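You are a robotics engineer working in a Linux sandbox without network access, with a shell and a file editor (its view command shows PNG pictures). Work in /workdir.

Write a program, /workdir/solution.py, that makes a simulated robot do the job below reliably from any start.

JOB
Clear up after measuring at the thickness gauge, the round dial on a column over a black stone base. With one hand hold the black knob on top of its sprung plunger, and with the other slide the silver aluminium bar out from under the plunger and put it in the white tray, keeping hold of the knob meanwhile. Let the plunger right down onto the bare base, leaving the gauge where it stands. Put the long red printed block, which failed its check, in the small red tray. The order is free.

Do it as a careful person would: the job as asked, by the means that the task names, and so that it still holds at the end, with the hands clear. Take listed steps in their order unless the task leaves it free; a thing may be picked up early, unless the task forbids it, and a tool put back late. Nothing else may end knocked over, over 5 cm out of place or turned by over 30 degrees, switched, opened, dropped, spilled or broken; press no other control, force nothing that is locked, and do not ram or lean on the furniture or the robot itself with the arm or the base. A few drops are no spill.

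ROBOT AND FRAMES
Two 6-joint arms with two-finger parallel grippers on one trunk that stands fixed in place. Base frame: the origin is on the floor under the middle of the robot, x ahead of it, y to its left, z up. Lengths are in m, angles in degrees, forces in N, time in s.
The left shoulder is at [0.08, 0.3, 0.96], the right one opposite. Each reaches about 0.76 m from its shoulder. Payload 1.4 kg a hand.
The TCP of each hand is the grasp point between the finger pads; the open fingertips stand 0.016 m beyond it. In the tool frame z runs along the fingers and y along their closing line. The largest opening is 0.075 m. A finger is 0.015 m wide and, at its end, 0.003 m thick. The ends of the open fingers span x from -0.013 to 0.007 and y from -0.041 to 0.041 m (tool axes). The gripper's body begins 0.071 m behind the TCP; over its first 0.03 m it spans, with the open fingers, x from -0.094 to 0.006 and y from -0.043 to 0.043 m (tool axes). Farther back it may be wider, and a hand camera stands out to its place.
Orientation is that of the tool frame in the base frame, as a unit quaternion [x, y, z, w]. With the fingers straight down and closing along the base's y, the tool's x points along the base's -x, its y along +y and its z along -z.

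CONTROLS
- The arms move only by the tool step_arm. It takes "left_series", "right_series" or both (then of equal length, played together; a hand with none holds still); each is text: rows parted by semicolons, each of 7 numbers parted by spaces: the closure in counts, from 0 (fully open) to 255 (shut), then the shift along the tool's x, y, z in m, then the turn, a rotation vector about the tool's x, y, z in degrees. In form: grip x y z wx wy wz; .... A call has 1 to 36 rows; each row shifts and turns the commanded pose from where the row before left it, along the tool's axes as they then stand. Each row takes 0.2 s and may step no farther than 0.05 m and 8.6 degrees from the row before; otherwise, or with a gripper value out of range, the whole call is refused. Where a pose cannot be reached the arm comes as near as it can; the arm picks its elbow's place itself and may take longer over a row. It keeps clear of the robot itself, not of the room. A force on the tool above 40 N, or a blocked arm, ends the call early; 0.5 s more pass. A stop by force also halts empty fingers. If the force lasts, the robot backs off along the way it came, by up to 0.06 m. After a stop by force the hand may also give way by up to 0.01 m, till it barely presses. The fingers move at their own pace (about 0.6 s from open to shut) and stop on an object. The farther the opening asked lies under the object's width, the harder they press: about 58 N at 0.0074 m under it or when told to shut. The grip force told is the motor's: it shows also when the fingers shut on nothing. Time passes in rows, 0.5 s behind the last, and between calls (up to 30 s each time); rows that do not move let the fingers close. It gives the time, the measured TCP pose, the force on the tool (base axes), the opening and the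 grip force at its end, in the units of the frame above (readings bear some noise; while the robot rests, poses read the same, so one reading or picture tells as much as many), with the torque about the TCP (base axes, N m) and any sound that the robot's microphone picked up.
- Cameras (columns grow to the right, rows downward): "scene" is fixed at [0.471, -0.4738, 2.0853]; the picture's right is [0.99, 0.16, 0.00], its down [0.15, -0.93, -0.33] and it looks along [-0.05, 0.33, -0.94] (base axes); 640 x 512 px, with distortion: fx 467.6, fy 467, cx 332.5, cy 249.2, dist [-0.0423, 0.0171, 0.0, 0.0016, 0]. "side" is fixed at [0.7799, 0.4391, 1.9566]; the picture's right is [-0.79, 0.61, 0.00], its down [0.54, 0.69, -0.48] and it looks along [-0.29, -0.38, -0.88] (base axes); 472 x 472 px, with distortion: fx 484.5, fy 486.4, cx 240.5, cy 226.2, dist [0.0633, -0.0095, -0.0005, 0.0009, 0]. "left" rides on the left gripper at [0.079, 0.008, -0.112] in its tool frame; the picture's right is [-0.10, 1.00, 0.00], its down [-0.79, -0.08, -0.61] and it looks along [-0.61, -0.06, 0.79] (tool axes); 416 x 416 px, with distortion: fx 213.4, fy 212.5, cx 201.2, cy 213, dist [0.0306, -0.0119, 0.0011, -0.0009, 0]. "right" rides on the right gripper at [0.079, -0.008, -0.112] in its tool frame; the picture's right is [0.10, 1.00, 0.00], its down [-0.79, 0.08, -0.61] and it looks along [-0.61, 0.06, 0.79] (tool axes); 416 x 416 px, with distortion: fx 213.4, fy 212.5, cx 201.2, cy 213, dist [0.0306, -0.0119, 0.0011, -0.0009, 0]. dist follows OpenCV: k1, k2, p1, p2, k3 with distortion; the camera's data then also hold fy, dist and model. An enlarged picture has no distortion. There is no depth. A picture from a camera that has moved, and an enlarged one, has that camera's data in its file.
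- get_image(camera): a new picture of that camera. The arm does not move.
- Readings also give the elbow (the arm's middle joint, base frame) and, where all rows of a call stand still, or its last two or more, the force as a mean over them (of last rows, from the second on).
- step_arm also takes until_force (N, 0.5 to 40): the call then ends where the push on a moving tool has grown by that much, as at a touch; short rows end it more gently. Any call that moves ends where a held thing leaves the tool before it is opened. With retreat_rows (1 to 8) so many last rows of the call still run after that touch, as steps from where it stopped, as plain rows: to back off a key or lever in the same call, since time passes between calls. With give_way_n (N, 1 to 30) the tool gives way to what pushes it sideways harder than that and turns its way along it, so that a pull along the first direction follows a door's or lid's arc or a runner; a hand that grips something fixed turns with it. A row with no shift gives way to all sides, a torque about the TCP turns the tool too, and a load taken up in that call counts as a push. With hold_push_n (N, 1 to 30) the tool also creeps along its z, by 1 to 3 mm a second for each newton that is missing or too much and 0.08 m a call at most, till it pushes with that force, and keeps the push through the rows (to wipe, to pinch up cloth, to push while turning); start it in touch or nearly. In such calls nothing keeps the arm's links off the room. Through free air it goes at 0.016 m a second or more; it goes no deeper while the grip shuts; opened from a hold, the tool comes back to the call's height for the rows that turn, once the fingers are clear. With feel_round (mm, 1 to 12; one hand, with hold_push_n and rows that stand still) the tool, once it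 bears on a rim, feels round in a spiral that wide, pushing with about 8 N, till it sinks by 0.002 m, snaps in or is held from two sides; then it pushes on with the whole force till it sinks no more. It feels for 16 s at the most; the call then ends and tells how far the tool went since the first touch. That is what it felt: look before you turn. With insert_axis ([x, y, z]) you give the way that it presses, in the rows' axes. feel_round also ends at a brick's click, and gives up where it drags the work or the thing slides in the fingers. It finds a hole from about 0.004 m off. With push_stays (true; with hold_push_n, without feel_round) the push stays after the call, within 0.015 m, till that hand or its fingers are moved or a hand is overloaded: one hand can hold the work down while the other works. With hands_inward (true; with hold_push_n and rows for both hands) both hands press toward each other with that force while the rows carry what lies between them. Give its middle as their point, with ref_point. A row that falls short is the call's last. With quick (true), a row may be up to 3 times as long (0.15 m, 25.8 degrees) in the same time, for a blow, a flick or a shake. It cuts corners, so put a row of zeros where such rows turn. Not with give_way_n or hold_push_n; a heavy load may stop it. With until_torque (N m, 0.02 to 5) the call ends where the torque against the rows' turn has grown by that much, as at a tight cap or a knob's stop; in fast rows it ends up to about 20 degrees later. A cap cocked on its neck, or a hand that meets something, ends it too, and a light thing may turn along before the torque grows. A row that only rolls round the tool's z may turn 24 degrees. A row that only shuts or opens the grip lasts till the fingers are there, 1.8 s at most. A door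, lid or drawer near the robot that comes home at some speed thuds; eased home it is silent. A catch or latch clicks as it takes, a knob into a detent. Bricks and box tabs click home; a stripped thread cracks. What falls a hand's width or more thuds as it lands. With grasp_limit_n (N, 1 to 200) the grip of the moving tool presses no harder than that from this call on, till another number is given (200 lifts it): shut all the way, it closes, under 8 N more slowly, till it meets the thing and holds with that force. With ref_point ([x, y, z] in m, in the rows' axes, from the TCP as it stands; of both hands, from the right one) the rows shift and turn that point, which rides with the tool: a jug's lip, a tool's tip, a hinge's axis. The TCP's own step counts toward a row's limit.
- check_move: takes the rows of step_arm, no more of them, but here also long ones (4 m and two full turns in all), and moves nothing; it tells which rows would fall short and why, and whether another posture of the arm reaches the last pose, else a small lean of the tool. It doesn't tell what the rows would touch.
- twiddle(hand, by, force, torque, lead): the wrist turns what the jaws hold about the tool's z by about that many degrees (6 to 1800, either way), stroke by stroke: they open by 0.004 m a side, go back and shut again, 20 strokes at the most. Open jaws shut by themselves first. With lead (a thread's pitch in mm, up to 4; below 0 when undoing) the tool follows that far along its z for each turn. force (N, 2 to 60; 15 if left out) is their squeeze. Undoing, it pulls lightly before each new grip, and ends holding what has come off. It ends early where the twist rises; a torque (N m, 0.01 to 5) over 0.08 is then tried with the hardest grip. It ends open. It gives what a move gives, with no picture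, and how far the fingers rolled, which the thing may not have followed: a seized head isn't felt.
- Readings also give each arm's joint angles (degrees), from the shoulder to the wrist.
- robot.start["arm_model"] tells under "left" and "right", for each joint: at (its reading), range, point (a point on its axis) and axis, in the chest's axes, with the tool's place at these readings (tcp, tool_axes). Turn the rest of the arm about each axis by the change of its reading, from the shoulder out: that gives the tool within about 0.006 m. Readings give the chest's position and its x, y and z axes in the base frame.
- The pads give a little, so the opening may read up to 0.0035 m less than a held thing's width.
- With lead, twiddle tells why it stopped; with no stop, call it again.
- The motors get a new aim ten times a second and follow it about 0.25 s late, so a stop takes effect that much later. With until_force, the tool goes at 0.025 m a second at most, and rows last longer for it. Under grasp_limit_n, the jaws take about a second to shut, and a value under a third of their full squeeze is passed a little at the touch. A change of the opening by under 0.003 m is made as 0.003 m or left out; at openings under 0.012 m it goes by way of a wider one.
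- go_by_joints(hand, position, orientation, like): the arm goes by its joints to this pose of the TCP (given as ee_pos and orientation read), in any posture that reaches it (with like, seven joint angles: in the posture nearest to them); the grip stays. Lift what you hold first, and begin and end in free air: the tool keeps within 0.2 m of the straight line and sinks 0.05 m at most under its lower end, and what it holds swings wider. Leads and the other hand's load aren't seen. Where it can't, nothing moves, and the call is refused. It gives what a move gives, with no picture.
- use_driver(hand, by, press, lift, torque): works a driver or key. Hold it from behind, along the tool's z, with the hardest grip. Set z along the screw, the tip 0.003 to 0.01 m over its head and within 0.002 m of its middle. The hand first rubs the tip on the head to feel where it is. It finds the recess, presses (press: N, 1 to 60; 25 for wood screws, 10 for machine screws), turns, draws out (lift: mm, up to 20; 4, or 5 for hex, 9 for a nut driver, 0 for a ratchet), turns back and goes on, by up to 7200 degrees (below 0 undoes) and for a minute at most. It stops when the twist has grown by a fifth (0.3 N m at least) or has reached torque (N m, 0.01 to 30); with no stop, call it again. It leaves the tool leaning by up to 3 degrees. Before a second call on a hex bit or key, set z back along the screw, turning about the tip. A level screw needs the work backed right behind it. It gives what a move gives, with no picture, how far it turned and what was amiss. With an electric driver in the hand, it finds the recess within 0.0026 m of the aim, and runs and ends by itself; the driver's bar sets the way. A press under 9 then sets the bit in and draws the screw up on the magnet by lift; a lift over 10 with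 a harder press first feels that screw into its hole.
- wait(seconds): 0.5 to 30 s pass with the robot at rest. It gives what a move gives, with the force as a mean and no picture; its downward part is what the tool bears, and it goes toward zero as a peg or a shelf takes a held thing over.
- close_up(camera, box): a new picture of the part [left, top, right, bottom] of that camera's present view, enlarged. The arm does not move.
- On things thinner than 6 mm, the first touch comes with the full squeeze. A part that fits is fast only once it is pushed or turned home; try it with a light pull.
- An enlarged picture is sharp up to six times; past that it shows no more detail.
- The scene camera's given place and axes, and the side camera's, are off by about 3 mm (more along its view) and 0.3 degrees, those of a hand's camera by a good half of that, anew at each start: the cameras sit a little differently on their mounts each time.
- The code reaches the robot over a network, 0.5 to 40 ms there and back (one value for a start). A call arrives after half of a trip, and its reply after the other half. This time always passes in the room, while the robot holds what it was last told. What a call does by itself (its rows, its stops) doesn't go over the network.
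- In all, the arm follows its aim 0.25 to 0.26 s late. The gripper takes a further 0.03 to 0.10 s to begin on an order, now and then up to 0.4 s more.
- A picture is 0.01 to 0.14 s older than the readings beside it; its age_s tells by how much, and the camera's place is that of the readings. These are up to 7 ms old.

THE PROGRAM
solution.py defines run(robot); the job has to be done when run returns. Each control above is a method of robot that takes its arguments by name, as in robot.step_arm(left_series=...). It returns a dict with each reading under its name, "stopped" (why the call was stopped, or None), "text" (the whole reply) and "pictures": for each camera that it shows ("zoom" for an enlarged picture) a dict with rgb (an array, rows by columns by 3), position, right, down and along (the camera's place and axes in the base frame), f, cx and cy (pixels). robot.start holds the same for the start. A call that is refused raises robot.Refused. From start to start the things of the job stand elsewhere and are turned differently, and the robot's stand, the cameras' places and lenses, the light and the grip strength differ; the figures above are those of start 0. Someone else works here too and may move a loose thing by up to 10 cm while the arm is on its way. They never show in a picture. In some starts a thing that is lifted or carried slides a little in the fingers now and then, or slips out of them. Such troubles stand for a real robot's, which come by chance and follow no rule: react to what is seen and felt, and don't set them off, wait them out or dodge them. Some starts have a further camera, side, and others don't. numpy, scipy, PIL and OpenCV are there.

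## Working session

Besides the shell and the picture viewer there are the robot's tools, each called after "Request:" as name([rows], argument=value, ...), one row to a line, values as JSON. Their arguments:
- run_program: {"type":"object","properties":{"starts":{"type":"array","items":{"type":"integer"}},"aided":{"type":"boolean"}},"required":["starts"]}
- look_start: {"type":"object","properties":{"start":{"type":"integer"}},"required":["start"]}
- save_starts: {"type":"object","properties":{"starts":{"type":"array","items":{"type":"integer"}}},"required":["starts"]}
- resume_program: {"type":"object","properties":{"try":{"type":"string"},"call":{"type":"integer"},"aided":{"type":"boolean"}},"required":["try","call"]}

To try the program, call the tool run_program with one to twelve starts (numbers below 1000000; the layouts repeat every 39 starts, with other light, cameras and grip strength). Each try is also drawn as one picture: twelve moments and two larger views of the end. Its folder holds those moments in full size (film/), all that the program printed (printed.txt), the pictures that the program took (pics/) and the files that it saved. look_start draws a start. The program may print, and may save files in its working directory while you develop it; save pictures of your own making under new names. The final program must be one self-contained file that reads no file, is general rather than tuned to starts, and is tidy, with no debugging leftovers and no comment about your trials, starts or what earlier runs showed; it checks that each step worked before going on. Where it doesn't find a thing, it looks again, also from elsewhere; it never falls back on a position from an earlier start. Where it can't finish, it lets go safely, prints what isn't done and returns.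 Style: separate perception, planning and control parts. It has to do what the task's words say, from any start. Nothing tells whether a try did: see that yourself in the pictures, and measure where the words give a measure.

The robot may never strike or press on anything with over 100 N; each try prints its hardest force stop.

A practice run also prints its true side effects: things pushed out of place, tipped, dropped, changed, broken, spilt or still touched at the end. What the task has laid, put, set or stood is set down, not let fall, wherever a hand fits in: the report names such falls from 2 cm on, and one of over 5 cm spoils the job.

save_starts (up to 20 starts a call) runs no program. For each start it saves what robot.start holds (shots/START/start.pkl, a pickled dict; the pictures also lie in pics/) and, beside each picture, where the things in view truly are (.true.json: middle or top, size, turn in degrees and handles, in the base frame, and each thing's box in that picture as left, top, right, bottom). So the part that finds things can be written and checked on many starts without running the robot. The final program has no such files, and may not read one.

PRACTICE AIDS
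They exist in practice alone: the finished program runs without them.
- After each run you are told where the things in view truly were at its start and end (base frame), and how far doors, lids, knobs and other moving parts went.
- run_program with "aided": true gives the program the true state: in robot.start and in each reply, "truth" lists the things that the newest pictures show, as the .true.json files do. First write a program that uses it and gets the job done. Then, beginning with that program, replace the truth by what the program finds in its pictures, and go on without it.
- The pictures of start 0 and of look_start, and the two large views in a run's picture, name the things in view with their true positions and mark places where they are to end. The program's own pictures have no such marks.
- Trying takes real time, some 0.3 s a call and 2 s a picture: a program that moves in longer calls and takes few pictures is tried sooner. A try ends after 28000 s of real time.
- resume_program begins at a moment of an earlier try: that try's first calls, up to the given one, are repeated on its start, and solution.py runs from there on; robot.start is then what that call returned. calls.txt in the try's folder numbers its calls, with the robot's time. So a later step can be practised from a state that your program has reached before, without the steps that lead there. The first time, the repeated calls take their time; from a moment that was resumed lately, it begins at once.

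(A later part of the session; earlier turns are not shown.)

```bash
cd /workdir/dev; cat src/30_eyes.py
```

```text
# ======================================================================================
# Perception: where the hands and the things truly are
# ======================================================================================

ERROR_SPREAD = np.array([0.7, 0.7, 0.5, 3.0, 1.8, 1.8] + [0.0035] * 3 + [0.6] * 3)
ERROR_DRIFT = np.array([0.3, 0.3, 0.3, 0.8, 0.9, 0.7] + [0.0025] * 3 + [0.4] * 3)
FIRM_SEAT = np.array([0.0015, 0.0004, 0.0015, 0.5, 2, 0.5])    # play of a held thing, in the tool's axes
LOOSE_SEAT = np.array([0.008, 0.0005, 0.008, 0.7, 5, 0.7])
SLIPS = ((0, 0), (-10, 0), (10, 0), (-20, 0), (20, 0), (0, 0.018), (0, -0.018))     # its tilts and slides
LIKELY, SURE, CERTAIN = 0.4, 0.5, 0.62     # shares of a thing's edges that a picture bears out


class Calibration:
    """A Kalman filter over the errors of one arm, which drift as its posture changes. In the first
    posture, q, the shift of the arm makes up for what the joints' offsets do to the TCP."""

    def __init__(self, side, q):
        self.arm, self.posture = Arm(side), q
        ties = np.eye(12)
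        ties[6:9, :6] = -self.slopes(q)[:3, :6]
        self.covariance = ties @ np.diag(ERROR_SPREAD ** 2) @ ties.T
        self.mount = None          # correction of the camera's place, in the tool frame

    def slopes(self, q):
        """How the tool shifts and turns with each error."""
        here = self.arm.tool(q)
        others = (Arm(self.arm.side, self.arm.errors + step) for step in np.diag(0.01 * ERROR_SPREAD))
        return np.array([np.concatenate(difference(here, arm.tool(q))) for arm in others]).T / (0.01 * ERROR_SPREAD)

    def doubt(self, q):
        """Six shifts and turns by which the tool may be off in this posture."""
        travelled = np.linalg.norm(q - self.posture)
        self.covariance = self.covariance + np.diag(ERROR_DRIFT ** 2) * min(0.06 + travelled / 60, 1.5)
        self.posture, slopes = q, self.slopes(q)
        return np.linalg.cholesky(slopes @ self.covariance @ slopes.T)

    def learn(self, true_pose, doubt, remaining):
        """Takes in a measured pose of the tool, and the covariance that remains of the doubt."""
        gain = self.covariance @ self.slopes(self.posture).T @ np.linalg.inv(doubt @ doubt.T)
        for _ in range(4):
            miss = np.concatenate(difference(self.arm.tool(self.posture), true_pose))
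            self.arm = Arm(self.arm.side, self.arm.errors + gain @ miss)
        self.covariance = self.covariance - gain @ doubt @ (np.eye(6) - remaining) @ (gain @ doubt).T


def plunger_on(T, height):
    """The plunger of a gauge, with its foot at a height over the base."""
    return PLUNGER.at(T @ standing(PLUNGER_X, 0, 0, STONE + height))


def gauge_with_parts(T):
    """The gauge as after measuring: the bar lies across the base, under the plunger."""
    return [GAUGE.at(T), plunger_on(T, BAR.size[2]), BAR.at(T @ standing(PLUNGER_X + 0.003, 0, 90, STONE))]


def own_freedoms(things, spread):
    """How things may lie other than thought. The first stands on the bench; the others lie on
    or in it, and go along with it."""
    groups = []
    for k, thing in enumerate(things[1:], 1):
        along, across = thing.pose[:3, 0], thing.pose[:3, 1]
        if thing.name == "plunger":
            groups.append(Freedoms([k], thing.middle, np.r_[2 * spread * Z, 0, 0, 0]))
        elif things[0].name == "gauge":
            groups.append(Freedoms([k], thing.middle, [np.r_[6 * spread * along, 0, 0, 0],
                                                       np.r_[spread / 2 * across, 0, 0, 0], np.r_[0, 0, 0, 2 * Z]]))
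        else:
            groups.append(floating([k], thing.middle, 2 * spread, 1500 * spread))
    return groups + [sliding(range(len(things)), things[0].middle, spread, 500 * spread)]


def fit_inside(picture, thing, tray, blockers):
    """The likeliest way in which a thing rests in a tray. Edges that the tray accounts for do not count."""
    flat, *raised = resting_places(thing, tray)
    for column, row in np.round(Fit(picture, [tray], [], [flat]).linearised(np.zeros(0), 2)[0]).astype(int).tolist():
        cv2.circle(picture.covered, (column, row), 2, 1, -1)
    level = Freedoms([0], flat.middle, np.diag([0.004, 0.004, 0.001, 0.7, 0.7, 4]))
    fits = [likeliest(picture, [flat], level, blockers)]
    fits += [likeliest(picture, [guess], floating([0], guess.middle, 0.003, 3), blockers) for guess in raised]
    shares = [colour_share(picture, fit.things[0]) for fit in fits]
    return max((fit for fit, share in zip(fits, shares) if share > shares[0] - 0.1), key=lambda fit: fit.evidence)


class Eyes:
    """Keeps the poses of the things, by name, and brings them up to date from pictures."""

    def __init__(self, rig):
        self.rig, self.things = rig, {}
        self.doubted = set()       # names of the things that may have gone from their poses
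        self.homes = {}            # of the trays that have been slid: where they stood
        self.bench = None          # pose of the bench's front edge
        self.overhead = [camera for camera in ("scene", "side") if camera in rig.robot.start["pictures"]]

    def __getitem__(self, kind):
        return self.things[kind.name]

    def knows(self, kind):
        return kind.name in self.things

    def trusts(self, kind):
        return self.knows(kind) and kind.name not in self.doubted

    def keep(self, *things):
        self.things.update({thing.name: thing for thing in things})
        self.doubted -= {thing.name for thing in things}

    def doubt(self, kind):
        self.doubted.add(kind.name)

    def forget(self, kind):
        self.things.pop(kind.name, None)

    def others(self, *kinds):
        return [thing for name, thing in self.things.items() if name not in [kind.name for kind in kinds]]

    def gauge_parts(self):
        return [GAUGE, PLUNGER] + [BAR] * (self.knows(BAR) and is_over(self[BAR], self[GAUGE]))

    def placed(self, picture, camera):
        """Puts a hand's camera where it truly is, for a picture that has it where it is read."""
        hand = self.rig.hands.get(camera)
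        if hand:
            mount = pose() if hand.calibration.mount is None else hand.calibration.mount
            picture.move(hand.pose @ mount @ inverse(hand.read_pose))
        return picture

    def frame(self, camera, points, margin):
        """The part of a camera's view that holds the points, with a margin round them."""
        whole = Picture(self.rig.robot.start["pictures"][camera])
        if camera in self.rig.hands:
            hand = self.rig.hands[camera]
            whole.move(hand.read_pose @ inverse(hand.first_pose))
        if points is None:
            return [0, 0, *whole.size.tolist()]
        uv = self.placed(whole, camera).project(points)
        span = np.ptp(uv, axis=0) + 2 * margin * whole.f / max(np.median(whole.depth(points)), 0.1)
        size = whole.size * np.clip((span / whole.size).max(), 0.2, 1)
        corner = np.clip((uv.min(0) + uv.max(0) - size) / 2, 0, whole.size - size)
        return np.concatenate([corner, corner + size]).astype(int).tolist()

    def picture(self, camera, points=None, margin=0.0):
        """A close-up of some points, or the whole view, with what the robot covers in it marked."""
        reply = self.rig.robot.close_up(camera=camera, box=self.frame(camera, points, margin))
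        picture = self.placed(Picture(reply["pictures"]["zoom"]), camera)
        for side, hand in self.rig.hands.items():
            for finger in (-1, 1):
                points = apply(hand.pose, finger_points(FINGER, hand.opening, finger))
                if (picture.depth(points) > 0.02).all():
                    picture.fill(picture.covered, points)
            body = carried(hand.pose, PALM) if side == camera else hand.spheres() + (0, 0, 0, 0.008)
            for *centre, radius in body[picture.depth(body[:, :3]) > 0.04]:
                column, row = picture.project(np.array(centre)).astype(int).tolist()
                cv2.circle(picture.covered, (column, row), int(radius * picture.f / picture.depth(centre)), 1, -1)
        picture.covered = cv2.dilate(picture.covered, np.ones((7, 7), np.uint8))
        return picture

    def blockers(self, things):
        return self.others(*things) + [hand.held for hand in self.rig.hands.values() if hand.load]

    def exposed(self, camera, thing):
        """Whether a fixed camera has a thing in view, past the robot."""
        whole, corners = Picture(self.rig.robot.start["pictures"][camera]), thing.corners()
        spheres = np.vstack([hand.spheres() for hand in self.rig.hands.values()])
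        spans = np.linalg.norm(whole.project(corners)[:, None] - whole.project(spheres[:, :3]), axis=2)
        free = (spans > (spheres[:, 3] + 0.01) * whole.f / whole.depth(spheres[:, :3])).all(1)
        return (free & whole.shows(corners)).mean() > 0.8

    def examine(self, camera, guess):
        """Fits a thing in a close-up. Gives it, back on the bench, with its parts, and how sure that is."""
        things = gauge_with_parts(guess.pose) if guess.name == GAUGE.name else [guess]
        picture = self.picture(camera, np.vstack([thing.corners() for thing in things]), 0.034)
        errors = (0.005, 2.0) if camera in self.rig.hands else (0.004, 0.15)
        freedoms = own_freedoms(things, 0.008) + [floating(range(len(things)), picture.eye, *errors)]
        fit = Fit(picture, things, freedoms, self.blockers(things)).solved()
        first = fit.things[0]
        place = picture.on_level(picture.project(first.middle), guess.middle[2])
        levelled = standing(*place[:2], yaw_of(first.pose), guess.pose[2, 3]) @ inverse(first.pose)
        sure = fit.support[0] * min(fit.seen[0] / 60, colour_share(picture, first) / 0.6, 1)
        if guess.name == BLOCK.name and sure > SURE:
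            hollow = Fit(picture, [RED_TRAY.at(first.pose)], [floating([0], first.middle, 0.004, 2)]).solved()
            sure *= hollow.support[0] < SURE
        return [thing.at(levelled @ thing.pose) for thing in fit.things], sure

    def search(self, kind, camera):
        """Looks for a thing all over the bench."""
        best, surest = None, SURE
        taken = [other.middle[:2] for other in self.others(kind, PLUNGER) if self.trusts(other)]
        for guess in candidates(self.picture(camera), kind, 8):
            if all(np.linalg.norm(guess.middle[:2] - place) > 0.03 for place in taken):
                things, sure = self.examine(camera, guess)
                if sure > surest:
                    best, surest = things, sure
                if surest > CERTAIN:
                    break
        if best:
            self.keep(*best)
        return bool(best)

    def find(self, kind):
        """Checks from above that a thing is where it was, else searches for it. A thing that the
        robot covers is taken to have stayed, unless it is in doubt."""
        if self.knows(kind):
            for camera in self.overhead:
                if self.exposed(camera, self[kind]):
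                    things, sure = self.examine(camera, self[kind])
                    if sure > SURE:
                        if not self.trusts(kind) or apart(things[0].pose, self[kind].pose)[0] > 0.015:
                            self.keep(*things)
                        return True
                    self.doubt(kind)
        return self.trusts(kind) or any(self.search(kind, camera) for camera in self.overhead)

    def measure_mount(self, hand):
        """Finds from the open fingers how the hand's camera sits."""
        fingers = FINGERS.at(hand.pose)
        picture = self.picture(hand.side, apply(hand.pose, np.vstack([wire.points for wire in FINGERS.solids])), 0.005)
        picture.covered[:] = 0
        fit = Fit(picture, [fingers], [floating([0], picture.eye, 0.0012, 0.12)]).solved()
        if fit.score > LIKELY:
            hand.calibration.mount = inverse(fit.things[0].pose) @ hand.pose

    def measure_load(self, hand, picture):
        """Finds how the load sits in the fingers; it may have slid or tipped in them."""
        here, held = hand.pose, hand.held
        pad, across = apply(here, PAD), here[:3, 1]
        firm, loose = (Freedoms([0], pad, np.kron(np.eye(2), here[:3, :3].T) * play[:, None])
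                       for play in (FIRM_SEAT, LOOSE_SEAT))
        fit = likeliest(picture, [held], firm, self.others())
        if fit.support[0] < 0.78:
            guesses = [held.at(shifted(swivel(pad, tilt, across) @ held.pose, slide * np.cross(across, Z)))
                       for tilt, slide in SLIPS]
            slipped = likeliest(picture, guesses, loose, self.others())
            if slipped.support[0] > SURE and slipped.evidence > fit.evidence + 8:
                fit = slipped
        if fit.support[0] > LIKELY:
            hand.load = held.at(inverse(here) @ fit.things[0].pose)

    def look(self, hand, *kinds, spread=0.002):
        """Measures with the hand's camera where the hand truly is beside these things, how they
        lie, and how its load sits. Gives those of them that the picture bears out."""
        if hand.calibration.mount is None and hand.opening > OPEN - 0.001:
            self.measure_mount(hand)
        things, load = [self[kind] for kind in kinds], [hand.held] if hand.load else []
        here, doubt = hand.pose, hand.calibration.doubt(hand.joints)
        freedoms = own_freedoms(things, spread) + [Freedoms(range(len(things)), here[:3, 3], doubt.T)]
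        margin = 0.01 + 2 * np.linalg.norm(doubt[:3], axis=1).max()
        picture = self.picture(hand.side, np.vstack([thing.corners() for thing in things + load]), margin)
        if load:
            self.measure_load(hand, picture)
        fit = Fit(picture, things, freedoms, self.blockers(things)).solved()
        if fit.seen[0] < 30 or fit.support[0] < LIKELY or colour_share(picture, fit.things[0], load) < 0.5:
            return []
        error = freedoms[-1].motion(fit.amounts[-6:])
        hand.calibration.learn(inverse(error) @ here, doubt, np.linalg.inv(fit.certainty)[-6:, -6:])
        seen = [k for k in range(len(things)) if fit.support[k] > LIKELY]
        self.keep(*(fit.things[k].at(inverse(error) @ fit.things[k].pose) for k in seen))
        return [kinds[k] for k in seen]

    def look_inside(self, hand, kind, tray, least):
        """Whether the hand's camera finds a thing, with the least support, at a tray that it has
        just looked at."""
        picture = self.picture(hand.side, self[tray].corners(), 0.025)
        fit = fit_inside(picture, self[kind], self[tray], self.others(kind))
        if fit.support[0] > least and fit.evidence > 8:
            self.keep(fit.things[0])
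            return True
        self.doubt(kind)
        return False
```

```bash
cd /workdir/dev; cat src/40_paths.py src/45_plans.py
```

```text
# ======================================================================================
# Planning: free space and paths
# ======================================================================================

REST = np.array([0, -15, 110, 55, 90, 0.0])
# In the frame of the bench's front edge: the bench, and the room behind the strip that is worked
# on, which is left to small parts and to machines.
WORK_STRIP = 0.29
FURNITURE = Thing("furniture", None, (3, 3, 0), [Box((0, 1), (-1.2, 1.2), (-BENCH, 0))])
BACK_OF_BENCH = Thing("back of the bench", None, (3, 3, 0), [
    Box((WORK_STRIP, 1), (-1.2, 1.2), (0, 0.045)), Box((0.4, 1), (-1.2, 1.2), (0, 0.5))])


class Space:
    """What an arm has to keep clear of: the bench, things, and the other arm. The pose of the
    bench's front edge may still be unknown."""

    def __init__(self, things, bench, other=None):
        self.things, self.bench = things, bench
        self.fixed = [] if bench is None else [FURNITURE.at(bench), BACK_OF_BENCH.at(bench)]
        self.other = None if other is None else other[other[:, 3] > 0]

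    def including(self, thing):
        return Space(self.things + [thing], self.bench, self.other)

    def gaps(self, spheres):
        centres, radii = spheres[:, :3], spheres[:, 3]
        gaps = np.min([thing.distance(centres) for thing in self.fixed] or [centres[:, 2] - BENCH], axis=0)
        for thing in self.things:
            near = np.linalg.norm(centres - thing.middle, axis=1) < np.linalg.norm(thing.size) / 2 + 0.1
            if near.any():
                gaps[near] = np.minimum(gaps[near], thing.distance(centres[near]))
        if self.other is not None:
            spans = np.linalg.norm(centres[:, None] - self.other[:, :3], axis=2) - self.other[:, 3]
            gaps = np.minimum(gaps, spans.min(1))
        return gaps - radii

    def clearance(self, arm, q, hand):
        """The least distance of the arm from anything, its own upper links included."""
        spheres = arm.spheres(q, hand)
        own, links = spheres[:len(hand)], spheres[len(hand):len(hand) + 11]
        spans = np.linalg.norm(own[:, None, :3] - links[:, :3], axis=2) - links[:, 3] - own[:, 3:]
        return min(self.gaps(np.vstack([own, spheres[len(hand) + 3:]])).min(), spans.min() + 0.03)


def at_rest(swing):
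    """The arm drawn back, with its first joint at this angle."""
    return REST + (swing, 0, 0, 0, 0, 0)


def passable(arm, ends, hand, space, margin):
    """A test for the postures on a way: they keep the margin, or less where they are near an
    end that itself lies closer to things."""
    gaps = [(arm.tool(q), space.clearance(arm, q, hand)) for q in ends]

    def allowed(q):
        if joint_room(q) < min(1.5, *map(joint_room, ends)):
            return False
        T = arm.tool(q)
        least = min(margin, *(0.7 * gap - 0.001 + 0.12 * apart(T, end)[0] for end, gap in gaps))
        return space.clearance(arm, q, hand) >= least

    return allowed


def find_path(arm, start, goal, hand, space, margin):
    """Corner points of a free path in joint space, or None."""
    allowed = passable(arm, (start, goal), hand, space, margin)

    def free(a, b):
        count = int(np.abs((b - a) * (1, 1, 1, 0.6, 0.5, 0.3)).max() / 1.5) + 2
        shares = np.linspace(0, 1, count + 1)[1:-1]
        return all(allowed(a + (b - a) * share) for share in shares[np.argsort(np.abs(shares - 0.5))])

    def length(*corners):
        return sum(np.linalg.norm((b - a) * (1, 1, 1, 0.5, 0.4, 0.25)) for a, b in zip(corners, corners[1:]))

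    if free(start, goal):
        return [start, goal]
    random = np.random.default_rng(0)
    vias = [REST]
    for _ in range(400):
        share = np.clip(random.uniform(-0.3, 1.3), 0, 1)
        scatter = random.standard_normal(6) * (15, 20, 20, 20, 15, 15) * random.random()
        vias.append(np.clip(start + (goal - start) * share + scatter, JOINT_LOW + 4, JOINT_HIGH - 4))
    first, last = [], []
    for via in sorted(filter(allowed, vias), key=lambda via: length(start, via, goal))[:120]:
        onward, back = free(via, goal), free(start, via)
        if onward and back:
            return [start, via, goal]
        first += [via] * back
        last += [via] * onward
    for a, b in sorted(itertools.product(first, last), key=lambda pair: length(start, *pair, goal))[:80]:
        if free(a, b):
            return [start, a, b, goal]
    return None


def any_path(arm, start, goal, hand, space):
    """A free path, if need be a narrow one or one on which the arm is first drawn back; or None."""
    for stops in ((start, goal), (start, at_rest(start[0]), at_rest(goal[0]), goal)):
        legs = [find_path(arm, a, b, hand, space, 0.03) or find_path(arm, a, b, hand, space, 0.012)
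                for a, b in zip(stops, stops[1:])]
        if all(legs):
            return [start] + [q for leg in legs for q in leg[1:]]
    return None


def low_path(arm, start, goal, hand, space, margin=0.012):
    """A path on which the TCP goes straight, arching no higher than it has to, or None."""
    allowed = passable(arm, (start, goal), hand, space, margin)
    a, b = arm.tool(start)[:3, 3], arm.tool(goal)[:3, 3]
    shares = np.linspace(0, 1, int(np.abs(goal - start).max() / 2) + 8)[1:-1]
    for arch in (0, 0.01, 0.02, 0.035, 0.06):
        path = [arm.joints(pose(arm.tool(start + (goal - start) * share)[:3, :3],
                                a + (b - a) * share + arch * np.sin(np.pi * share) ** 0.6 * Z)) for share in shares]
        if all(map(allowed, path)):
            return [start, *path, goal]
    return None


def straight_path(arm, start, goal, steps=8):
    """A path on which the tool goes straight to a pose, or None."""
    first = arm.tool(start)
    path = [arm.joints(between(first, goal, share)) for share in np.linspace(0, 1, steps + 1)[1:]]
    return [start, *path] if min(map(joint_room, path)) > min(0, joint_room(start) - 1) else None


def way_out(arm, start, hand, space):
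    """A short path that leads from among the things, upward if nothing is in the way."""
    T = arm.tool(start)
    back = np.cross(Z, T[:3, 1])

    def room(path):
        return sum(min(space.clearance(arm, q, hand), 0.015) for q in path)

    shifts = (0.035 * Z, 0.035 * Z + 0.012 * back, -0.05 * T[:3, 2], 0.05 * back + 0.005 * Z)
    paths = [straight_path(arm, start, shifted(T, shift)) for shift in shifts]
    swings = ((0, -4, 0, 0, 0, 0), (-5, -1, 0, 0, 0, 0), (5, -1, 0, 0, 0, 0), (0, -11, 17, -6, 0, 0))
    paths += [list(np.linspace(start, start + swing, 9)) for swing in swings]
    return max(filter(None, paths), key=room)


def eased(arm, path, pace):
    """Postures along a path, at most pace (m) apart at the tool, starting and ending softly."""
    fine = np.vstack([np.linspace(a, b, int(np.abs(b - a).max() / 3) + 1, endpoint=False)
                      for a, b in zip(path, path[1:])] + [path[-1]])
    poses = [arm.tool(q) for q in fine]
    spans = np.array(list(itertools.starmap(apart, zip(poses, poses[1:])))) / (pace, 170 * pace)
    spans = np.maximum(spans.max(1), np.abs(np.diff(fine, axis=0)).max(1) / (250 * pace))
    effort = np.concatenate([[0], np.cumsum(spans + 1e-6)])
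    for count in itertools.count(1):
        speed = np.minimum(np.minimum(np.arange(count) + 1, count - np.arange(count)) / 3, 1)
        if speed.sum() >= effort[-1]:
            marks = np.cumsum(speed) / speed.sum() * effort[-1]
            return np.array([np.interp(marks, effort, angles) for angles in fine.T]).T


# ======================================================================================
# Planning: where to look from, how to take hold and how to set down
# ======================================================================================

HOVER = 0.009                      # of fingers or load over what they are about to go down beside
GRIP_DEPTH = 0.013                 # of the fingertips under a thing's top
KNOB_LIFT = 0.012
HANDY, AWKWARD = 6.4, 8            # costs up to which a way of laying a thing down is planned, and kept
LET_GO = 0.005                     # how much wider than a thing the fingers open over a tray
SNUG = 0.004                       # play under which a thing goes into a tray nose first
PAD_SPAN = 0.027                   # length over which a slanting finger lies against a thing
WALL_GAP = 0.028                   # opening of the fingers that go down round a wall
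SKEWS = (0, -10, 10, -20, 20, -30, 30)         # by which the fingers may meet a thing and turn it
COMFORT = np.array([6, 6, 14, 6, 6, 6])        # degrees of room at which a joint costs 1

# tool: the tool's pose in the thing's frame.
Grasp = collections.namedtuple("Grasp", "tool width opening")
# The load's poses in the tray's frame as it passes the rim and as it is let go, and what the hand
# may miss them by, along its heading and across it.
Berth = collections.namedtuple("Berth", "entry release tolerance")


def strain(q):
    """Cost of a posture; it grows toward the ends of the joints' ranges."""
    if joint_room(q) < 2.5:
        return np.inf
    return ((COMFORT / (q - JOINT_LOW)) ** 2 + (COMFORT.min() / (JOINT_HIGH - q)) ** 2).sum()


def strain_over(arm, T, shift):
    """The greatest strain on motors or links in a pose and in that pose shifted."""
    return max(strain(model.joints(place)) for model in (arm, Arm(arm.side)) for place in (T, shifted(T, shift)))


def crowding(gap, least=0.002):
    return (0.004 / gap) ** 2 if gap > least else np.inf


def cheapest(options, extra, floor=0.0):
    """The best of (cost, option) pairs and its whole cost; extra(option) is the part of the
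    cost that is slow to work out, and seldom under the floor."""
    best, least = None, np.inf
    for cost, option in sorted(options, key=lambda pair: pair[0]):
        if cost + floor >= least:
            break
        cost += extra(option)
        if cost < least:
            best, least = option, cost
    return best, least


def pinch(rotation, place, tips):
    """The tool with its pads over a place and its lowest fingertip at the given height."""
    lowest = (finger_points(FINGER[:2], 0, 1) @ rotation[2]).min()
    return pose(rotation, (*(place - rotation[:2] @ PAD), tips - lowest))


def viewpoint(arm, point, heading, pitch, space):
    """A posture with the fingers pointing at a point from a safe distance, about as given."""
    straight = (arm.heading_to(point) - heading + 180) % 360 - 180
    options = []
    for back, share, steepness in itertools.product((0.08, 0.1, 0.13, 0.16, 0.2), np.linspace(0, 1, 6), (0, -10, 10, -20)):
        rotation = tool_rotation(heading + share * straight, pitch + share * (50 - pitch) + steepness)
        T = pose(rotation, point - back * rotation[:, 2])
        options.append((strain_over(arm, T, 0.01 * Z) + 20 * back + share + abs(steepness) / 30, arm.joints(T)))
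    hand = hand_spheres(OPEN)
    return cheapest(options, lambda q: crowding(space.clearance(arm, q, hand), 0.035))[0]


def gripped(thing, T, grasp):
    """A thing in the tool frame, once the fingers at T have shut on it and squared it up."""
    load = inverse(T) @ thing.pose
    across = load[:3, np.abs(load[1, :2]).argmax()]
    squaring = Rotation.align_vectors([Y], [across * np.sign(across[1])])[0].as_rotvec()
    load = swivel(PAD, 1, np.degrees(squaring)) @ load
    return thing.at(shifted(load, -apply(load @ grasp.tool, PAD)[1] * Y))


def skewed(tool, width, skew, room):
    """A grasp that meets a thing askew by some degrees, with some room beside the fingers."""
    span = width / np.cos(np.radians(skew)) + PAD_SPAN * abs(np.tan(np.radians(skew)))
    return Grasp(swivel(apply(tool, PAD), skew) @ tool, width, min(span + room, OPEN))


def holds(thing):
    """Tool poses and widths for pinching a lying thing from above, at its middle or toward its
    nearer end. At the farthest reach the fingers take it by the very edge."""
    for heading, pitch in itertools.product((0, 90, 180, 270), range(30, 125, 5)):
        along, across = np.abs(thing.size[:2] @ turn(Z, heading)[:2, :2])
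        offsets = [0, 0.27 * along] if along > across and pitch < 60 else [0]
        offsets += [along / 2 - 0.007] if pitch < 40 else []
        for offset in offsets if across < OPEN else ():
            place = -offset * turn(Z, heading)[:2, 0]
            yield pinch(tool_rotation(heading, pitch), place, thing.size[2] - GRIP_DEPTH), across


def off_centre(thing, tool):
    """Cost of holding a thing away from its middle; it leaps where little of the pads is on it."""
    offset = np.abs(apply(tool, PAD)[:2])
    return 20 * offset.sum() + 5 * ((thing.size[:2] / 2 - offset).min() < 0.009)


def approach(arm, thing, tool, width, space, skews=SKEWS):
    """The best grasp that leads to a hold, and its cost. That favours a square grasp with room
    beside the fingers, a steep hand and the thing's middle."""
    options = []
    for skew in skews if width < OPEN - 0.02 else (0,):
        for room in (0.026,) if skew else (0.012, 0.026):
            grasp = skewed(tool, width, skew, room)
            options.append((strain_over(arm, thing.pose @ grasp.tool, 0.04 * Z) + (skew / 15) ** 2
                            + 0.008 / (grasp.opening - width), grasp))

    def crowded(grasp):
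        hand = hand_spheres(grasp.opening, 0.005, 0.004)
        return crowding(space.clearance(arm, arm.joints(thing.pose @ grasp.tool), hand))

    best, cost = cheapest(options, crowded)
    return best, cost + ((heading_and_pitch(tool)[1] - 65) / 45) ** 2 + off_centre(thing, tool)


def beds(kind, tray):
    """The ways in which a thing lies in the middle of a tray with play all round: (yaw, play)."""
    yaws = np.arange(0, 360, 3)
    plays = np.array([(tray.size[:2] / 2 - TRAY_WALL - np.abs(turn(Z, yaw)[:2, :2]) @ kind.size[:2] / 2).min()
                      for yaw in yaws])
    return [(yaw, play) for yaw, play in zip(yaws, plays) if play > 0.62 * plays.max()]


def berths(load, tray):
    """Ways to lower the load, whose pose is that in the tool frame, to the floor of a tray. A snug
    fit is entered nose first and on a slant, so that the nose finds the wall."""
    by_ends = abs(load.pose[1, 0]) > 0.7
    for yaw, play in beds(load, tray):
        if play > SNUG:
            tilts, slant, tolerance = range(-20, 21, 5), 0, (min(play / 3, 0.003),) * 2
        elif by_ends:
            tilts, slant, tolerance = (0,), 0, (0.002, play / 3)
        else:
            tilts, slant, tolerance = (-12, 12), 1, (0.0017, 0.0013)
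        for tilt in tilts:
            lying = load.at(pose(turn(Z, yaw) @ turn(Y, tilt)))
            nose = slant * np.sign(tilt) * turn(Z, yaw)[:, 0]
            centred = shifted(lying.pose, (*-lying.middle[:2], -lying.corners()[:, 2].min()))
            yield Berth(shifted(centred, tray.size[2] * Z - 0.0025 * nose),
                        shifted(centred, TRAY_FLOOR * Z + 0.007 * nose), tolerance)


def placement(arm, load, width, tray, space, near=None):
    """The best berth in which the load is let go as low as the fingers can follow, and its cost."""
    to_tool, options = inverse(load.pose), []
    for berth in berths(load, tray):
        T = tray.pose @ berth.release @ to_tool
        way_in = difference(T, tray.pose @ berth.entry @ to_tool)[0] + 2 * HOVER * Z
        fall = load.at(berth.release).middle[2] - TRAY_FLOOR - load.size[2] / 2
        cost = (strain_over(arm, T, way_in) + fall / 0.008 + (0.0008 / min(berth.tolerance)) ** 2
                + (min(heading_and_pitch(T)[1] - 55, 0) / 30) ** 2)
        options.append((cost + (0 if near is None else apart(T, near)[1] / 15), berth))
    hand = hand_spheres(width + LET_GO, 0.003, 0.005)

    def rise(berth):
        spheres = carried(tray.pose @ berth.release @ to_tool, hand)
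        return next((height for height in np.arange(0, 0.017, 0.001)
                     if space.gaps(spheres + (0, 0, height, 0)).min() > 0.0025), np.inf)

    def extra(berth):
        height, snug = rise(berth), min(berth.tolerance) < SNUG / 3
        tail = load.at(berth.release).corners()[:, 2].max() - load.size[2] + height
        return height / 0.008 + (max(tail - tray.size[2] + 0.002, 0) / 0.002 if snug else 0)

    best, cost = cheapest(options, extra)
    return best and best._replace(release=shifted(best.release, rise(best) * Z)), cost


def free_spots(thing, space, origin):
    """Poses on the bench near the origin that keep a thing apart from all others."""
    beside = apply(inverse(space.bench), origin)[1]
    for x, y in itertools.product((0.06, 0.09, 0.13), beside + np.linspace(-0.25, 0.25, 11)):
        spot = space.bench @ pose(place=(x, y, 0))
        if all(other.distance(spot[None, :3, 3])[0] > thing.size[0] / 2 + 0.02 for other in space.things):
            yield from (spot @ pose(turn(Z, yaw)) for yaw in range(0, 360, 15))


def stopover(arm, load, tray, space, origin):
    """The tool's pose for setting its load down on the bench, near the origin, and its cost. If
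    there is a tray, the load has to lie so that it can be taken anew in a way that serves for that."""
    suited = [(tool, width) for tool, width in (holds(load) if tray else ())
              if placement(arm, load.at(inverse(tool)), width, tray, space)[1] < HANDY]
    if tray and not suited:
        return None, np.inf
    hand = hand_spheres(OPEN, padding=0.004)
    leanings = {tilt: load.at(pose()).tipped(Y, tilt).pose @ inverse(load.pose) for tilt in (0, -8, 8, -16, 16)}
    options = [(strain_over(arm, spot @ tool, 0.03 * Z) + 4 * np.linalg.norm(spot[:2, 3] - origin[:2]) + abs(tilt) / 4,
                (spot, spot @ tool)) for spot in free_spots(load, space, origin) for tilt, tool in leanings.items()]

    def extra(option):
        spot, T = option
        if space.clearance(arm, arm.joints(T), hand) < 0.003:
            return np.inf
        return min((approach(arm, load.at(spot), *hold, space, (0,))[1] for hold in suited), default=0)

    best, cost = cheapest(options, extra, 2.5)
    return best and best[1], cost


def grasps(arm, thing, space):
    """All ways of taking a lying thing: their cost, the grasp, and the thing in the tool frame."""
    for tool, width in holds(thing):
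        grasp, cost = approach(arm, thing, tool, width, space)
        if grasp:
            yield cost, grasp, thing.at(inverse(tool))


def choose_grasp(arm, thing, tray, space, near=None):
    """The best grasp that also serves to lay the thing in the tray; failing that, the best one
    that serves for a stopover; or None."""
    options = [(cost + (0 if near is None else apart(thing.pose @ grasp.tool, near)[1] / 15), (grasp, load))
               for cost, grasp, load in grasps(arm, thing, space)]

    def direct(option):
        cost = placement(arm, option[1], option[0].width, tray, space)[1]
        return cost if cost < HANDY else np.inf

    best, least = cheapest(options, direct)
    for cost, (grasp, load) in sorted(options, key=lambda pair: pair[0])[:3]:
        if least > cost + AWKWARD and stopover(arm, load, tray, space, thing.middle)[1] < np.inf:
            return grasp
    return best and best[0]


def knob_grasp(arm, plunger, space):
    """The tool's pose for holding the knob, in the plunger's frame, and its cost."""
    knob = apply(plunger.pose, KNOB_HEIGHT * Z)
    options = []
    for swing, pitch in itertools.product((0, -15, 15, -30, 30), (15, 5, 25, -5)):
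        rotation = tool_rotation(arm.heading_to(knob) + swing, pitch)
        T = pose(rotation, knob - rotation @ (PAD / 2))
        options.append((max(strain_over(arm, T, KNOB_LIFT * Z), strain_over(arm, T, -BAR.size[2] * Z))
                        + abs(swing) / 60 + abs(pitch - 15) / 60, T))
    hand = hand_spheres(OPEN)
    best, cost = cheapest(options, lambda T: crowding(space.clearance(arm, arm.joints(T), hand) / 4))
    return (None if best is None else inverse(plunger.pose) @ best), cost


def last_rest(bar, gauge, way):
    """The shift that draws the bar this way as far as the gauge's base still bears it, or None
    if it is about there."""
    bounds = gauge.size[:2] / 2 - 0.012
    wanted = apply(inverse(gauge.pose), bar.middle + 0.1 * way)
    shift = apply(gauge.pose, (*np.clip(wanted[:2], -bounds, bounds), wanted[2])) - bar.middle
    return shift if np.linalg.norm(shift) > 0.012 else None


def end_grasp(arm, bar, gauge, space):
    """A grasp of the bar from its nearer end, and its cost. Where the arm cannot line up with the
    bar, it is askew. The grasp that is kept for the tray is as far in as there is room for."""
    end = np.sign((arm.root - bar.middle) @ bar.pose[:3, 0])
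    heading = 90 + 90 * end
    swing = np.clip((arm.heading_to(bar.middle) - yaw_of(bar.pose) - heading + 180) % 360 - 180, -42, 42)
    care = 1.0 if (bar.middle - gauge.middle) @ bar.pose[:3, 0] * end > 0.025 else 0.3
    options = []
    for pitch, inset, share in itertools.product(range(8, 52, 2), np.arange(0.012, 0.05, 0.004), (0, 0.4, 0.7, 0.85, 1)):
        tool = pinch(tool_rotation(heading, pitch), np.array([end * (bar.size[0] / 2 - inset), 0]), 0.005)
        grasp = skewed(tool, bar.size[1], share * swing, 0.02)
        T = bar.pose @ grasp.tool
        poise = 25 * (0.05 - inset) + min((pitch - 39) ** 2 / 64, abs(pitch - 39) / 8)
        options.append((strain_over(arm, T, 0.05 * np.cross(Z, T[:3, 1])) + 8 * share + care * poise, grasp))

    def extra(grasp):
        T, hand = bar.pose @ grasp.tool, hand_spheres(grasp.opening, 0.005)
        beside = (hand[:, 3] == 0) & (apply(grasp.tool, hand[:, :3])[:, 2] < bar.size[2])
        gaps = [space.gaps(carried(backed(T, way), hand[~beside])).min() for way in (0, 0.03, 0.06)]
        return 4 * crowding(min(gaps)) + crowding(space.clearance(arm, arm.joints(T), hand)) / 10

    return cheapest(options, extra)


def extraction(arm, bar, gauge, space):
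    """The cost of taking the bar off the gauge, its last grasp, and the bar in the tool frame."""
    total = 0.0
    for _ in range(2):
        grasp, cost = end_grasp(arm, bar, gauge, space)
        if grasp is None:
            return np.inf, None, None
        T = bar.pose @ grasp.tool
        load, total = gripped(bar, T, grasp), total + cost
        shift = last_rest(load.at(T @ load.pose), gauge, np.cross(Z, T[:3, 1]))
        if shift is None:
            break
        bar = load.at(shifted(T, shift) @ load.pose)
    return total, grasp, load


# ======================================================================================
# Planning: sliding a tray within reach
# ======================================================================================

def in_place(T, home):
    """Whether a tray has gone so little from its place that it may be left there."""
    distance, angle = apart(T, home)
    return distance < 0.042 and angle < 25


def wall_holds(tray):
    """Tool poses for pinching a wall of a tray from above, some way in from its nearer end, with
    their costs."""
    for heading, side in itertools.product((0, 90, 180, 270), (-1, 1)):
        rotation = turn(Z, heading)[:2, :2]
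        along, across = np.abs(tray.size[:2] @ rotation) / 2
        for pitch, (inset, depth) in itertools.product(range(27, 90, 6), ((0.024, 0.007), (0.028, 0.007), (0.036, 0.012))):
            place = rotation @ (inset - along, side * (across - TRAY_WALL / 2))
            yield 0.014 / depth + ((pitch - 65) / 45) ** 2, pinch(tool_rotation(heading, pitch), place, tray.size[2] - depth)


def wall_grasp(arm, tray, goal, space):
    """The best grasp of a wall for sliding a tray to the goal, and its cost."""
    options, hand, crowded = [], hand_spheres(WALL_GAP, 0.003, 0.003), space.including(tray)
    for cost, tool in wall_holds(tray):
        cost += strain_over(arm, goal @ tool, 0.03 * Z)
        for skew in (0, -15, 15, -30, 30) if cost < np.inf else ():
            first = swivel(apply(tool, PAD), skew) @ tool
            options.append((cost + strain_over(arm, tray.pose @ first, 0.03 * Z) + (skew / 25) ** 2, (first, tool)))

    def extra(option):
        first, last = arm.joints(tray.pose @ option[0]), arm.joints(goal @ option[1])
        return crowding(crowded.clearance(arm, first, hand)) + crowding(space.clearance(arm, last, hand))

    best, cost = cheapest(options, extra)
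    return best and Grasp(best[0], TRAY_WALL, WALL_GAP), cost


def slides_freely(tray, goal, space):
    """Whether a tray stays on the bench and apart from other things on its way to the goal."""
    rim = along_outline(*tray.size[:2] / 2, 0.005, 0.01, 0.01)[:, :3]

    def room(T):
        points = apply(T, rim)
        return min(apply(inverse(space.bench), points)[:, 0].min(),
                   *(thing.distance(points).min() for thing in space.things))

    return min(room(between(tray.pose, goal, share)) for share in (0.25, 0.5, 0.75, 1)) > min(room(tray.pose), 0.01) - 0.001


def tray_places(arm, tray, home, loads, space):
    """Poses near its home in which a tray serves for one of the loads, as grasps() gives them,
    with their costs. A tray that its load fills has to stay in place: it could not be slid back."""
    snug = beds(loads[0][2], tray)[0][1] < SNUG
    for distance, bearing, spin in itertools.product((0.02, 0.035, 0.08, 0.11, 0.14), (0, -25, 25), range(-44, 45, 11)):
        way = -turn(Z, arm.heading_to(home[:3, 3]) + bearing)[:, 0]
        T = shifted(swivel(home[:3, 3], spin) @ home, distance * way)
        if (in_place(T, home) or not snug) and slides_freely(tray, T, space):
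            there = space.including(tray.at(T))
            laying = [(cost, placement(arm, load, grasp.width, tray.at(T), there)[1]) for cost, grasp, load in loads]
            cost = min((sum(pair) for pair in laying if pair[1] < HANDY), default=np.inf)
            yield cost + 3 * distance + abs(spin) / 200 + 3 * (not in_place(T, home)), T
```

```bash
cd /workdir/dev; cat src/50_control.py hooks.py mk.sh ed.py
```

```text
# ======================================================================================
# Control: moving the arms and working the fingers
# ======================================================================================

ROWS_PER_CALL = 36
TRAVEL, CARRY, SLOW = 0.04, 0.025, 0.01                        # paces, in m a row
CREEP = 0.006                                                  # m between two readings
FRICTION_LAG = np.array([0.1, 0.55, 0.25, 0.2, 0.15, 0.15])    # degrees that a joint trails by
MOST_SAG = 3.0                                                 # degrees; bounds the push when blocked
FINE_STEPS = np.array([0.5, 0.2, 0.4, 0.6, 0.6, 0.6])          # the shoulder sticks: spare it
OFFSET_PACE = 0.8                                              # degrees a row; see Hand.paced
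READING_WEIGHTS = np.diag([1 / 0.0001] * 3 + [1 / 0.07] * 3)


class Setback(Exception):
    """A step did not work out."""


class OutOfReach(Setback):
    """A thing cannot be got into its tray where that stands."""


def strictness(T, along, across, up, angle=1.5):
    """Weights for missing a pose, from what may be missed along the hand's heading, along its
    closing line and upward (m), and in angle (degrees)."""
    axes = np.array([np.cross(T[:3, 1], Z) / along, T[:3, 1] / across, Z / up])
    return np.block([[axes, np.zeros((3, 3))], [np.zeros((3, 3)), np.eye(3) / angle]])


class Hand:
    """One arm with its gripper. Poses are true ones, as far as the calibration knows them."""

    def __init__(self, rig, side):
        self.rig, self.side = rig, side
        self.nominal = Arm(side)
        self.read()
        self.first_pose = self.read_pose
        self.calibration = Calibration(side, self.joints)
        self.closure, self.load = 0, None                      # load: a thing, in the tool frame
        self.restart()

    def read(self):
        readings = self.rig.readings
        rotation = Rotation.from_quat(readings[self.side + "_orientation"]).as_matrix()
        self.read_pose = pose(rotation, readings[self.side + "_ee_pos"])
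        rounded = np.delete(readings[self.side + "_joint angles"], 2)
        self.joints = self.nominal.nudged(rounded, self.read_pose, READING_WEIGHTS, np.full(6, 0.1))
        self.opening = readings[self.side + "_grip_width"]

    def restart(self):
        """Takes the place where the arm stands for the one that it was told."""
        self.aim, self.order, self.sag, self.way = self.read_pose, self.joints, np.zeros(6), np.zeros(6)

    @property
    def arm(self):
        return self.calibration.arm

    @property
    def pose(self):
        return self.arm.tool(self.joints)

    @property
    def held(self):
        return self.load.at(self.pose @ self.load.pose)

    def shape(self):
        """Spheres round the hand and its load, in the tool frame."""
        spheres = hand_spheres(self.opening)
        return np.vstack([spheres, as_spheres(self.load.edges(Z, 0.008)[0])]) if self.load else spheres

    def spheres(self):
        return self.arm.spheres(self.joints, self.shape())

    def send(self, aims, **options):
        rows = []
        for aim in aims:
            step, self.aim = inverse(self.aim) @ aim, aim
            spin = np.degrees(Rotation.from_matrix(step[:3, :3]).as_rotvec())
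            rows.append("%d %.5f %.5f %.5f %.3f %.3f %.3f" % (self.closure, *step[:3, 3], *spin))
        for first in range(0, len(rows), ROWS_PER_CALL):
            series = {self.side + "_series": ";".join(rows[first:first + ROWS_PER_CALL])}
            stopped = self.rig.step(**series, **options)
            if stopped:
                self.restart()
                raise Setback(f"the {self.side} arm was stopped: {stopped}")

    def paced(self, postures):
        """Puts in further postures where the offsets between links and motors change quickly, as
        they do near a stretched elbow: they follow slowly, and till then the tool is astray."""
        postures = [self.joints, *postures]
        changes = np.abs(np.diff([self.arm.link_angles(q) - q for q in postures], axis=0)).max(1)
        return np.vstack([np.linspace(a, b, int(change / OFFSET_PACE) + 2)[1:]
                          for a, b, change in zip(postures, postures[1:], changes)])

    def follow(self, postures):
        """Goes through postures. Each joint is told to go farther than it is meant to, by its
        friction and by what it has been seen to sag."""
        orders, last = [], self.joints
        for q in self.paced(postures):
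            turning = np.abs(q - last) > 0.1
            self.way, last = np.where(turning, np.sign(q - last), self.way), np.where(turning, q, last)
            orders.append(np.clip(q + self.sag + FRICTION_LAG * self.way, JOINT_LOW, JOINT_HIGH))
        orders, self.order = [(self.order + orders[0]) / 2] + orders, orders[-1]
        self.send([self.nominal.tool(order) for order in orders])
        seen = self.order - self.joints - FRICTION_LAG * self.way
        self.sag = np.clip(self.sag + 0.7 * (seen - self.sag), -MOST_SAG, MOST_SAG)

    def move(self, path, pace):
        if path is None:
            raise Setback(f"the {self.side} arm has no free way")
        self.follow(eased(self.arm, path, pace))

    def glide(self, goal, pace=SLOW):
        self.move(straight_path(self.arm, self.joints, goal), pace)

    def miss(self, goal, weights):
        return np.abs(weights @ np.concatenate(difference(self.pose, goal))).max()

    def settle(self, goal, weights, tries=8):
        """Corrects the pose in small steps until it is within the weights of the goal."""
        for _ in range(tries):
            if self.miss(goal, weights) <= 1:
                break
            self.follow([self.arm.nudged(self.joints, goal, weights, FINE_STEPS)])

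    def creep(self, goal, weights, tries=4):
        """Goes straight to a goal in short steps, each of which makes up for the last one's miss."""
        distance, angle = apart(self.pose, goal)
        path = straight_path(self.arm, self.joints, goal, round(max(distance / CREEP, angle / 3, 1)))
        if path is None:
            raise Setback(f"the {self.side} arm does not reach that far")
        for last, q in zip(path, path[1:]):
            self.follow([self.arm.nudged(self.joints + q - last, self.arm.tool(q), weights, FINE_STEPS)])
        self.settle(goal, weights, tries)

    def relax(self, sag):
        """Stops pushing on what blocks the arm, given the sag that it had while it was free."""
        self.sag = sag
        self.follow([self.joints])

    def open(self, opening=OPEN):
        self.closure, self.load = int(round(255 * (1 - min(opening / OPEN, 1)))), None
        self.send([self.aim] * 2)

    def shut(self, force):
        self.closure = 255
        self.send([self.aim] * 3, grasp_limit_n=force)

    def grips(self, width, slack=0.004):
        return self.closure == 255 and -0.005 < self.opening - width < slack


class Rig:
    """The robot with its latest readings."""

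    def __init__(self, robot):
        self.robot, self.readings = robot, robot.start
        self.hands = {side: Hand(self, side) for side in ("left", "right")}

    def other(self, hand):
        return self.hands["left" if hand.side == "right" else "right"]

    def note(self, readings):
        self.readings = readings
        for hand in self.hands.values():
            hand.read()

    def wait(self, seconds):
        self.note(self.robot.wait(seconds=seconds))

    def step(self, **arguments):
        """Calls step_arm; gives why it was stopped, if it was."""
        try:
            self.note(self.robot.step_arm(**arguments))
        except self.robot.Refused as refusal:
            return str(refusal)
        return self.readings["stopped"]




# ---------------- dev hooks
import pickle,time,traceback
np.set_printoptions(precision=4,suppress=True,linewidth=200)
_L={'follow':[],'fits':[],'pic':None,'n':0,'rig':None,'truth':None}
_F=open('log.txt','w');_print=print
def print(*a,**k):
    k.pop('file',None);_print(*a,file=_F,**k);_F.flush()
def _wrap(cls,name,after=None,before=None):
    old=getattr(cls,name)
    def new(self,*a,**k):
        if before: before(self,*a,**k)
        r=old(self,*a,**k)
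        if after: after(self,r,*a,**k)
        return r
    setattr(cls,name,new)
def _t(): return '%6.1f'%_L['rig'].readings['t']
def _nm(a): return ','.join(getattr(x,'name',getattr(x,'side','')) for x in a if hasattr(x,'name') or hasattr(x,'side'))
class _Px:
    def __init__(s,r): s._r=r
    def __getattr__(s,n): return getattr(s._r,n)
    def close_up(s,**k):
        r=s._r.close_up(**k);t=r.get('truth')
        if isinstance(t,dict): t=t.get('things',t)
        _L['truth']=t;_L['cam']=k['camera'];return r
def _rig(self,r,robot): _L['rig']=self;self.robot=_Px(robot)
_wrap(Rig,'__init__',_rig)
def _step(self,r,**k):
    ex=[f'{a}: {b}' for a,b in self.readings.items() if a=='stopped' and b or 'reach' in a or 'sound' in a or 'hear' in a]
    if r or ex: print(_t(),'  !!',r,ex)
_wrap(Rig,'step',_step)
def _fol(self,r,post):
    _L['follow'].append((self.side,_L['rig'].readings['t'],np.array(post),self.joints,self.way,self.sag.copy(),self.order,self.closure,_L['rig'].readings[self.side+'_contact_force']))
_wrap(Hand,'follow',_fol)
def _set0(self,*a,**k): _L['n']=len(_L['follow']);_L['m']=difference(self.pose,a[0])[0]
def _set(self,r,goal,w,*a,**k):
    if len(_L['follow'])>_L['n']: print(_t(),'   settle',self.side[0],len(_L['follow'])-_L['n'],np.round(1000*_L['m'],1),'->',np.round(1000*difference(self.pose,goal)[0],1),'%.1f'%self.miss(goal,w))
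_wrap(Hand,'settle',_set,_set0)
def _cr0(self,goal,*a,**k): _L['c']=(len(_L['follow']),self.pose[:3,3],goal)
def _cr(self,r,goal,*a,**k):
    n,p,g=_L['c'];d=g[:3,3]-p;d/=np.linalg.norm(d)+1e-9;P=np.array([self.arm.tool(f[3])[:3,3]-p for f in _L['follow'][n:]]);off=P-np.outer(P@d,d)
    print(_t(),'   creep',self.side[0],len(P),'len %.0f'%(1000*np.linalg.norm(g[:3,3]-p)),'off',np.round(1000*np.linalg.norm(off,axis=1),1),'F',_L['rig'].readings[self.side+'_contact_force'])
_wrap(Hand,'creep',_cr,_cr0)
def _grip(self,r,*a): print(_t(),'   grip',self.side[0],a,'%.1f'%(1000*self.opening),_L['rig'].readings[self.side+'_grip_force'])
_wrap(Hand,'shut',_grip)
def _op(self,r,*a): print(_t(),'   open',self.side[0],['%.1f'%(1e3*x) for x in a],'%.1f'%(1000*self.opening),_L['rig'].readings[self.side+'_grip_force'])
_wrap(Hand,'open',_op)
def _sol(self,r,*a):
    if _L.get('mute'): return
    p=self.picture;_L['last']=r
    uv=r.linearised(r.amounts,4)[0]
    im=p.rgb[:,:,::-1].copy();im[p.covered>0]=(im[p.covered>0]*0.8+np.array([50,20,0])).astype(np.uint8)
    for u,v in uv: cv2.circle(im,(int(u*16),int(v*16)),10,(0,255,0),-1,cv2.LINE_AA,4)
    for h in _L['rig'].hands.values():
        if h.load and _L['cam']==h.side:
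            for u,v in Fit(p,[h.held],[],r.things).linearised(np.zeros(0),4)[0]: cv2.circle(im,(int(u*16),int(v*16)),10,(0,200,255),-1,cv2.LINE_AA,4)
    k=len(_L['fits']);cv2.putText(im,f'{k} {_t()} {r.things[0].name} {r.support[0]:.2f}',(4,16),0,0.55,(255,0,255),2)
    cv2.imwrite(f'fit{k:03d}.jpg',im)
    _L['fits'].append(dict(t=_L['rig'].readings['t'],rgb=cv2.imencode('.png',p.rgb)[1],cov=cv2.imencode('.png',p.covered)[1],eye=p.eye,axes=p.axes,f=p.f,centre=p.centre,start=[(t.name,t.pose) for t in self.start],end=[(t.name,t.pose) for t in r.things],fr=[(g.members,g.pivot,g.twists) for g in self.freedoms],bl=[(t.name,t.pose) for t in self.blockers],support=r.support,seen=r.seen,truth=_L['truth'],cam=_L['cam'],hands={n:(h.pose,h.read_pose,h.joints,h.opening) for n,h in _L['rig'].hands.items()}))
_wrap(Fit,'solved',_sol)
_lik=likeliest
def likeliest(*a):
    _L['mute']=True;r=_lik(*a);_L['mute']=False;_L.setdefault('lik',[]).append(r);return r
_fi=fit_inside
def fit_inside(*a):
    _L['fi']=_fi(*a);return _L['fi']
def _ml0(self,hand,p): _L['h0']=hand.held;_L['lik']=[]
def _ml(self,r,hand,p):
    a,b=_L['h0'],hand.held;T=hand.pose;ax=np.array([np.cross(T[:3,1],Z),T[:3,1],Z])
    print(_t(),'   load',' '.join('%.2f/%d'%(F.support[0],F.seen[0]) for F in _L['lik']),np.round(1000*ax@(b.middle-a.middle),1),'%.1f'%apart(a.pose,b.pose)[1])
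_wrap(Eyes,'measure_load',_ml,_ml0)
def _li(self,r,hand,kind,tray,*a):
    F=_L['fi'];_sol(F,F);print(_t(),f'  inside#{len(_L["fits"])-1}',r,'%.2f/%d'%(F.support[0],F.seen[0]),np.round(F.things[0].middle,3))
_wrap(Eyes,'look_inside',_li)
def _lk0(self,hand,*a,**k): _L['p0']=hand.pose
def _lk(self,r,hand,*kinds,**k):
    F=_L['last'];sh,sp=difference(_L['p0'],hand.pose)
    print(_t(),f'  look#{len(_L["fits"])-1}',hand.side[0],_nm(kinds),len(r),np.round(F.support,2),F.seen,'corr',np.round(sh*1000,1),np.round(sp,1),'own',np.round(F.amounts[:-6],1))
_wrap(Eyes,'look',_lk,_lk0)
def _ex(self,r,cam,g): print(_t(),f'  examine#{len(_L["fits"])-1}',cam,g.name,'%.2f'%r[1],np.round(r[0][0].middle,3),'%.0f'%yaw_of(r[0][0].pose),np.round(_L['last'].support,2))
_wrap(Eyes,'examine',_ex)
def _mm(self,r,hand): print(_t(),'  mount',hand.side,'%.2f'%_L['last'].score,None if hand.calibration.mount is None else np.round(1000*hand.calibration.mount[:3,3],1))
_wrap(Eyes,'measure_mount',_mm)
for _n in [n for n in vars(Worker) if not n.startswith('_') and n not in('space','travel','look','check_load','run','fallen','check_knob','plunger_rest','withdraw','choose_end')]:
    _wrap(Worker,_n,None,(lambda n:lambda self,*a,**k:print(_t(),n,self.hand.side[0],_nm(a)))(_n))
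_rp=Job.report
def _rep(self,what,sb):
    if sb: _print('NOT DONE',what,sb)
    return _rp(self,what,sb)
Job.report=_rep
def _wf(name,show):
    old=globals()[name]
    def new(*a,**k):
        r=old(*a,**k)
        if r is not None and (type(r) is not tuple or r[0] is not None): print(_t(),'   plan',name,show(r))
        return r
    globals()[name]=new
_g=lambda g:'w%.0f o%.0f hp%s x%.0f'%(g.width*1e3,g.opening*1e3,np.round(heading_and_pitch(g.tool)),1e3*apply(g.tool,PAD)[0])
_wf('choose_grasp',_g);_wf('end_grasp',lambda r:_g(r[0])+' c%.1f'%r[1])
_si=Setback.__init__
def _sb(self,*a): print(_t(),'SETBACK',*a);_print(_t(),str(a[0])[:90]);Exception.__init__(self,*a)
Setback.__init__=_sb
_run=run
def run(robot):
    t=time.time()
    try: _run(robot)
    except Exception as e: traceback.print_exc(file=_F);_print('CRASH',repr(e))
    finally:
        pickle.dump({k:_L[k] for k in('follow','fits')},open('log.pkl','wb'));print('real %.0f s, cpu %.0f'%(time.time()-t,time.process_time()))
#!/bin/bash
cd /workdir/dev; if [ "$1" = final ]; then cat src/*.py > ../solution.py; else cat src/*.py hooks.py > ../solution.py; fi; python -c "import ast;ast.parse(open('/workdir/solution.py').read())"; wc -l ../solution.py
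def sub(f,a,b,n=1):
    s=open('/workdir/dev/src/'+f).read();assert s.count(a)>=1,(f,a);assert n==0 or s.count(a)==n,(f,a,s.count(a));open('/workdir/dev/src/'+f,'w').write(s.replace(a,b))
def cut(f,a,b,new):
    s=open('/workdir/dev/src/'+f).read();assert s.count(a)==1,(f,a,s.count(a));i=s.index(a);j=s.index(b,i+len(a)) if b else len(s);open('/workdir/dev/src/'+f,'w').write(s[:i]+new+s[j:])
```

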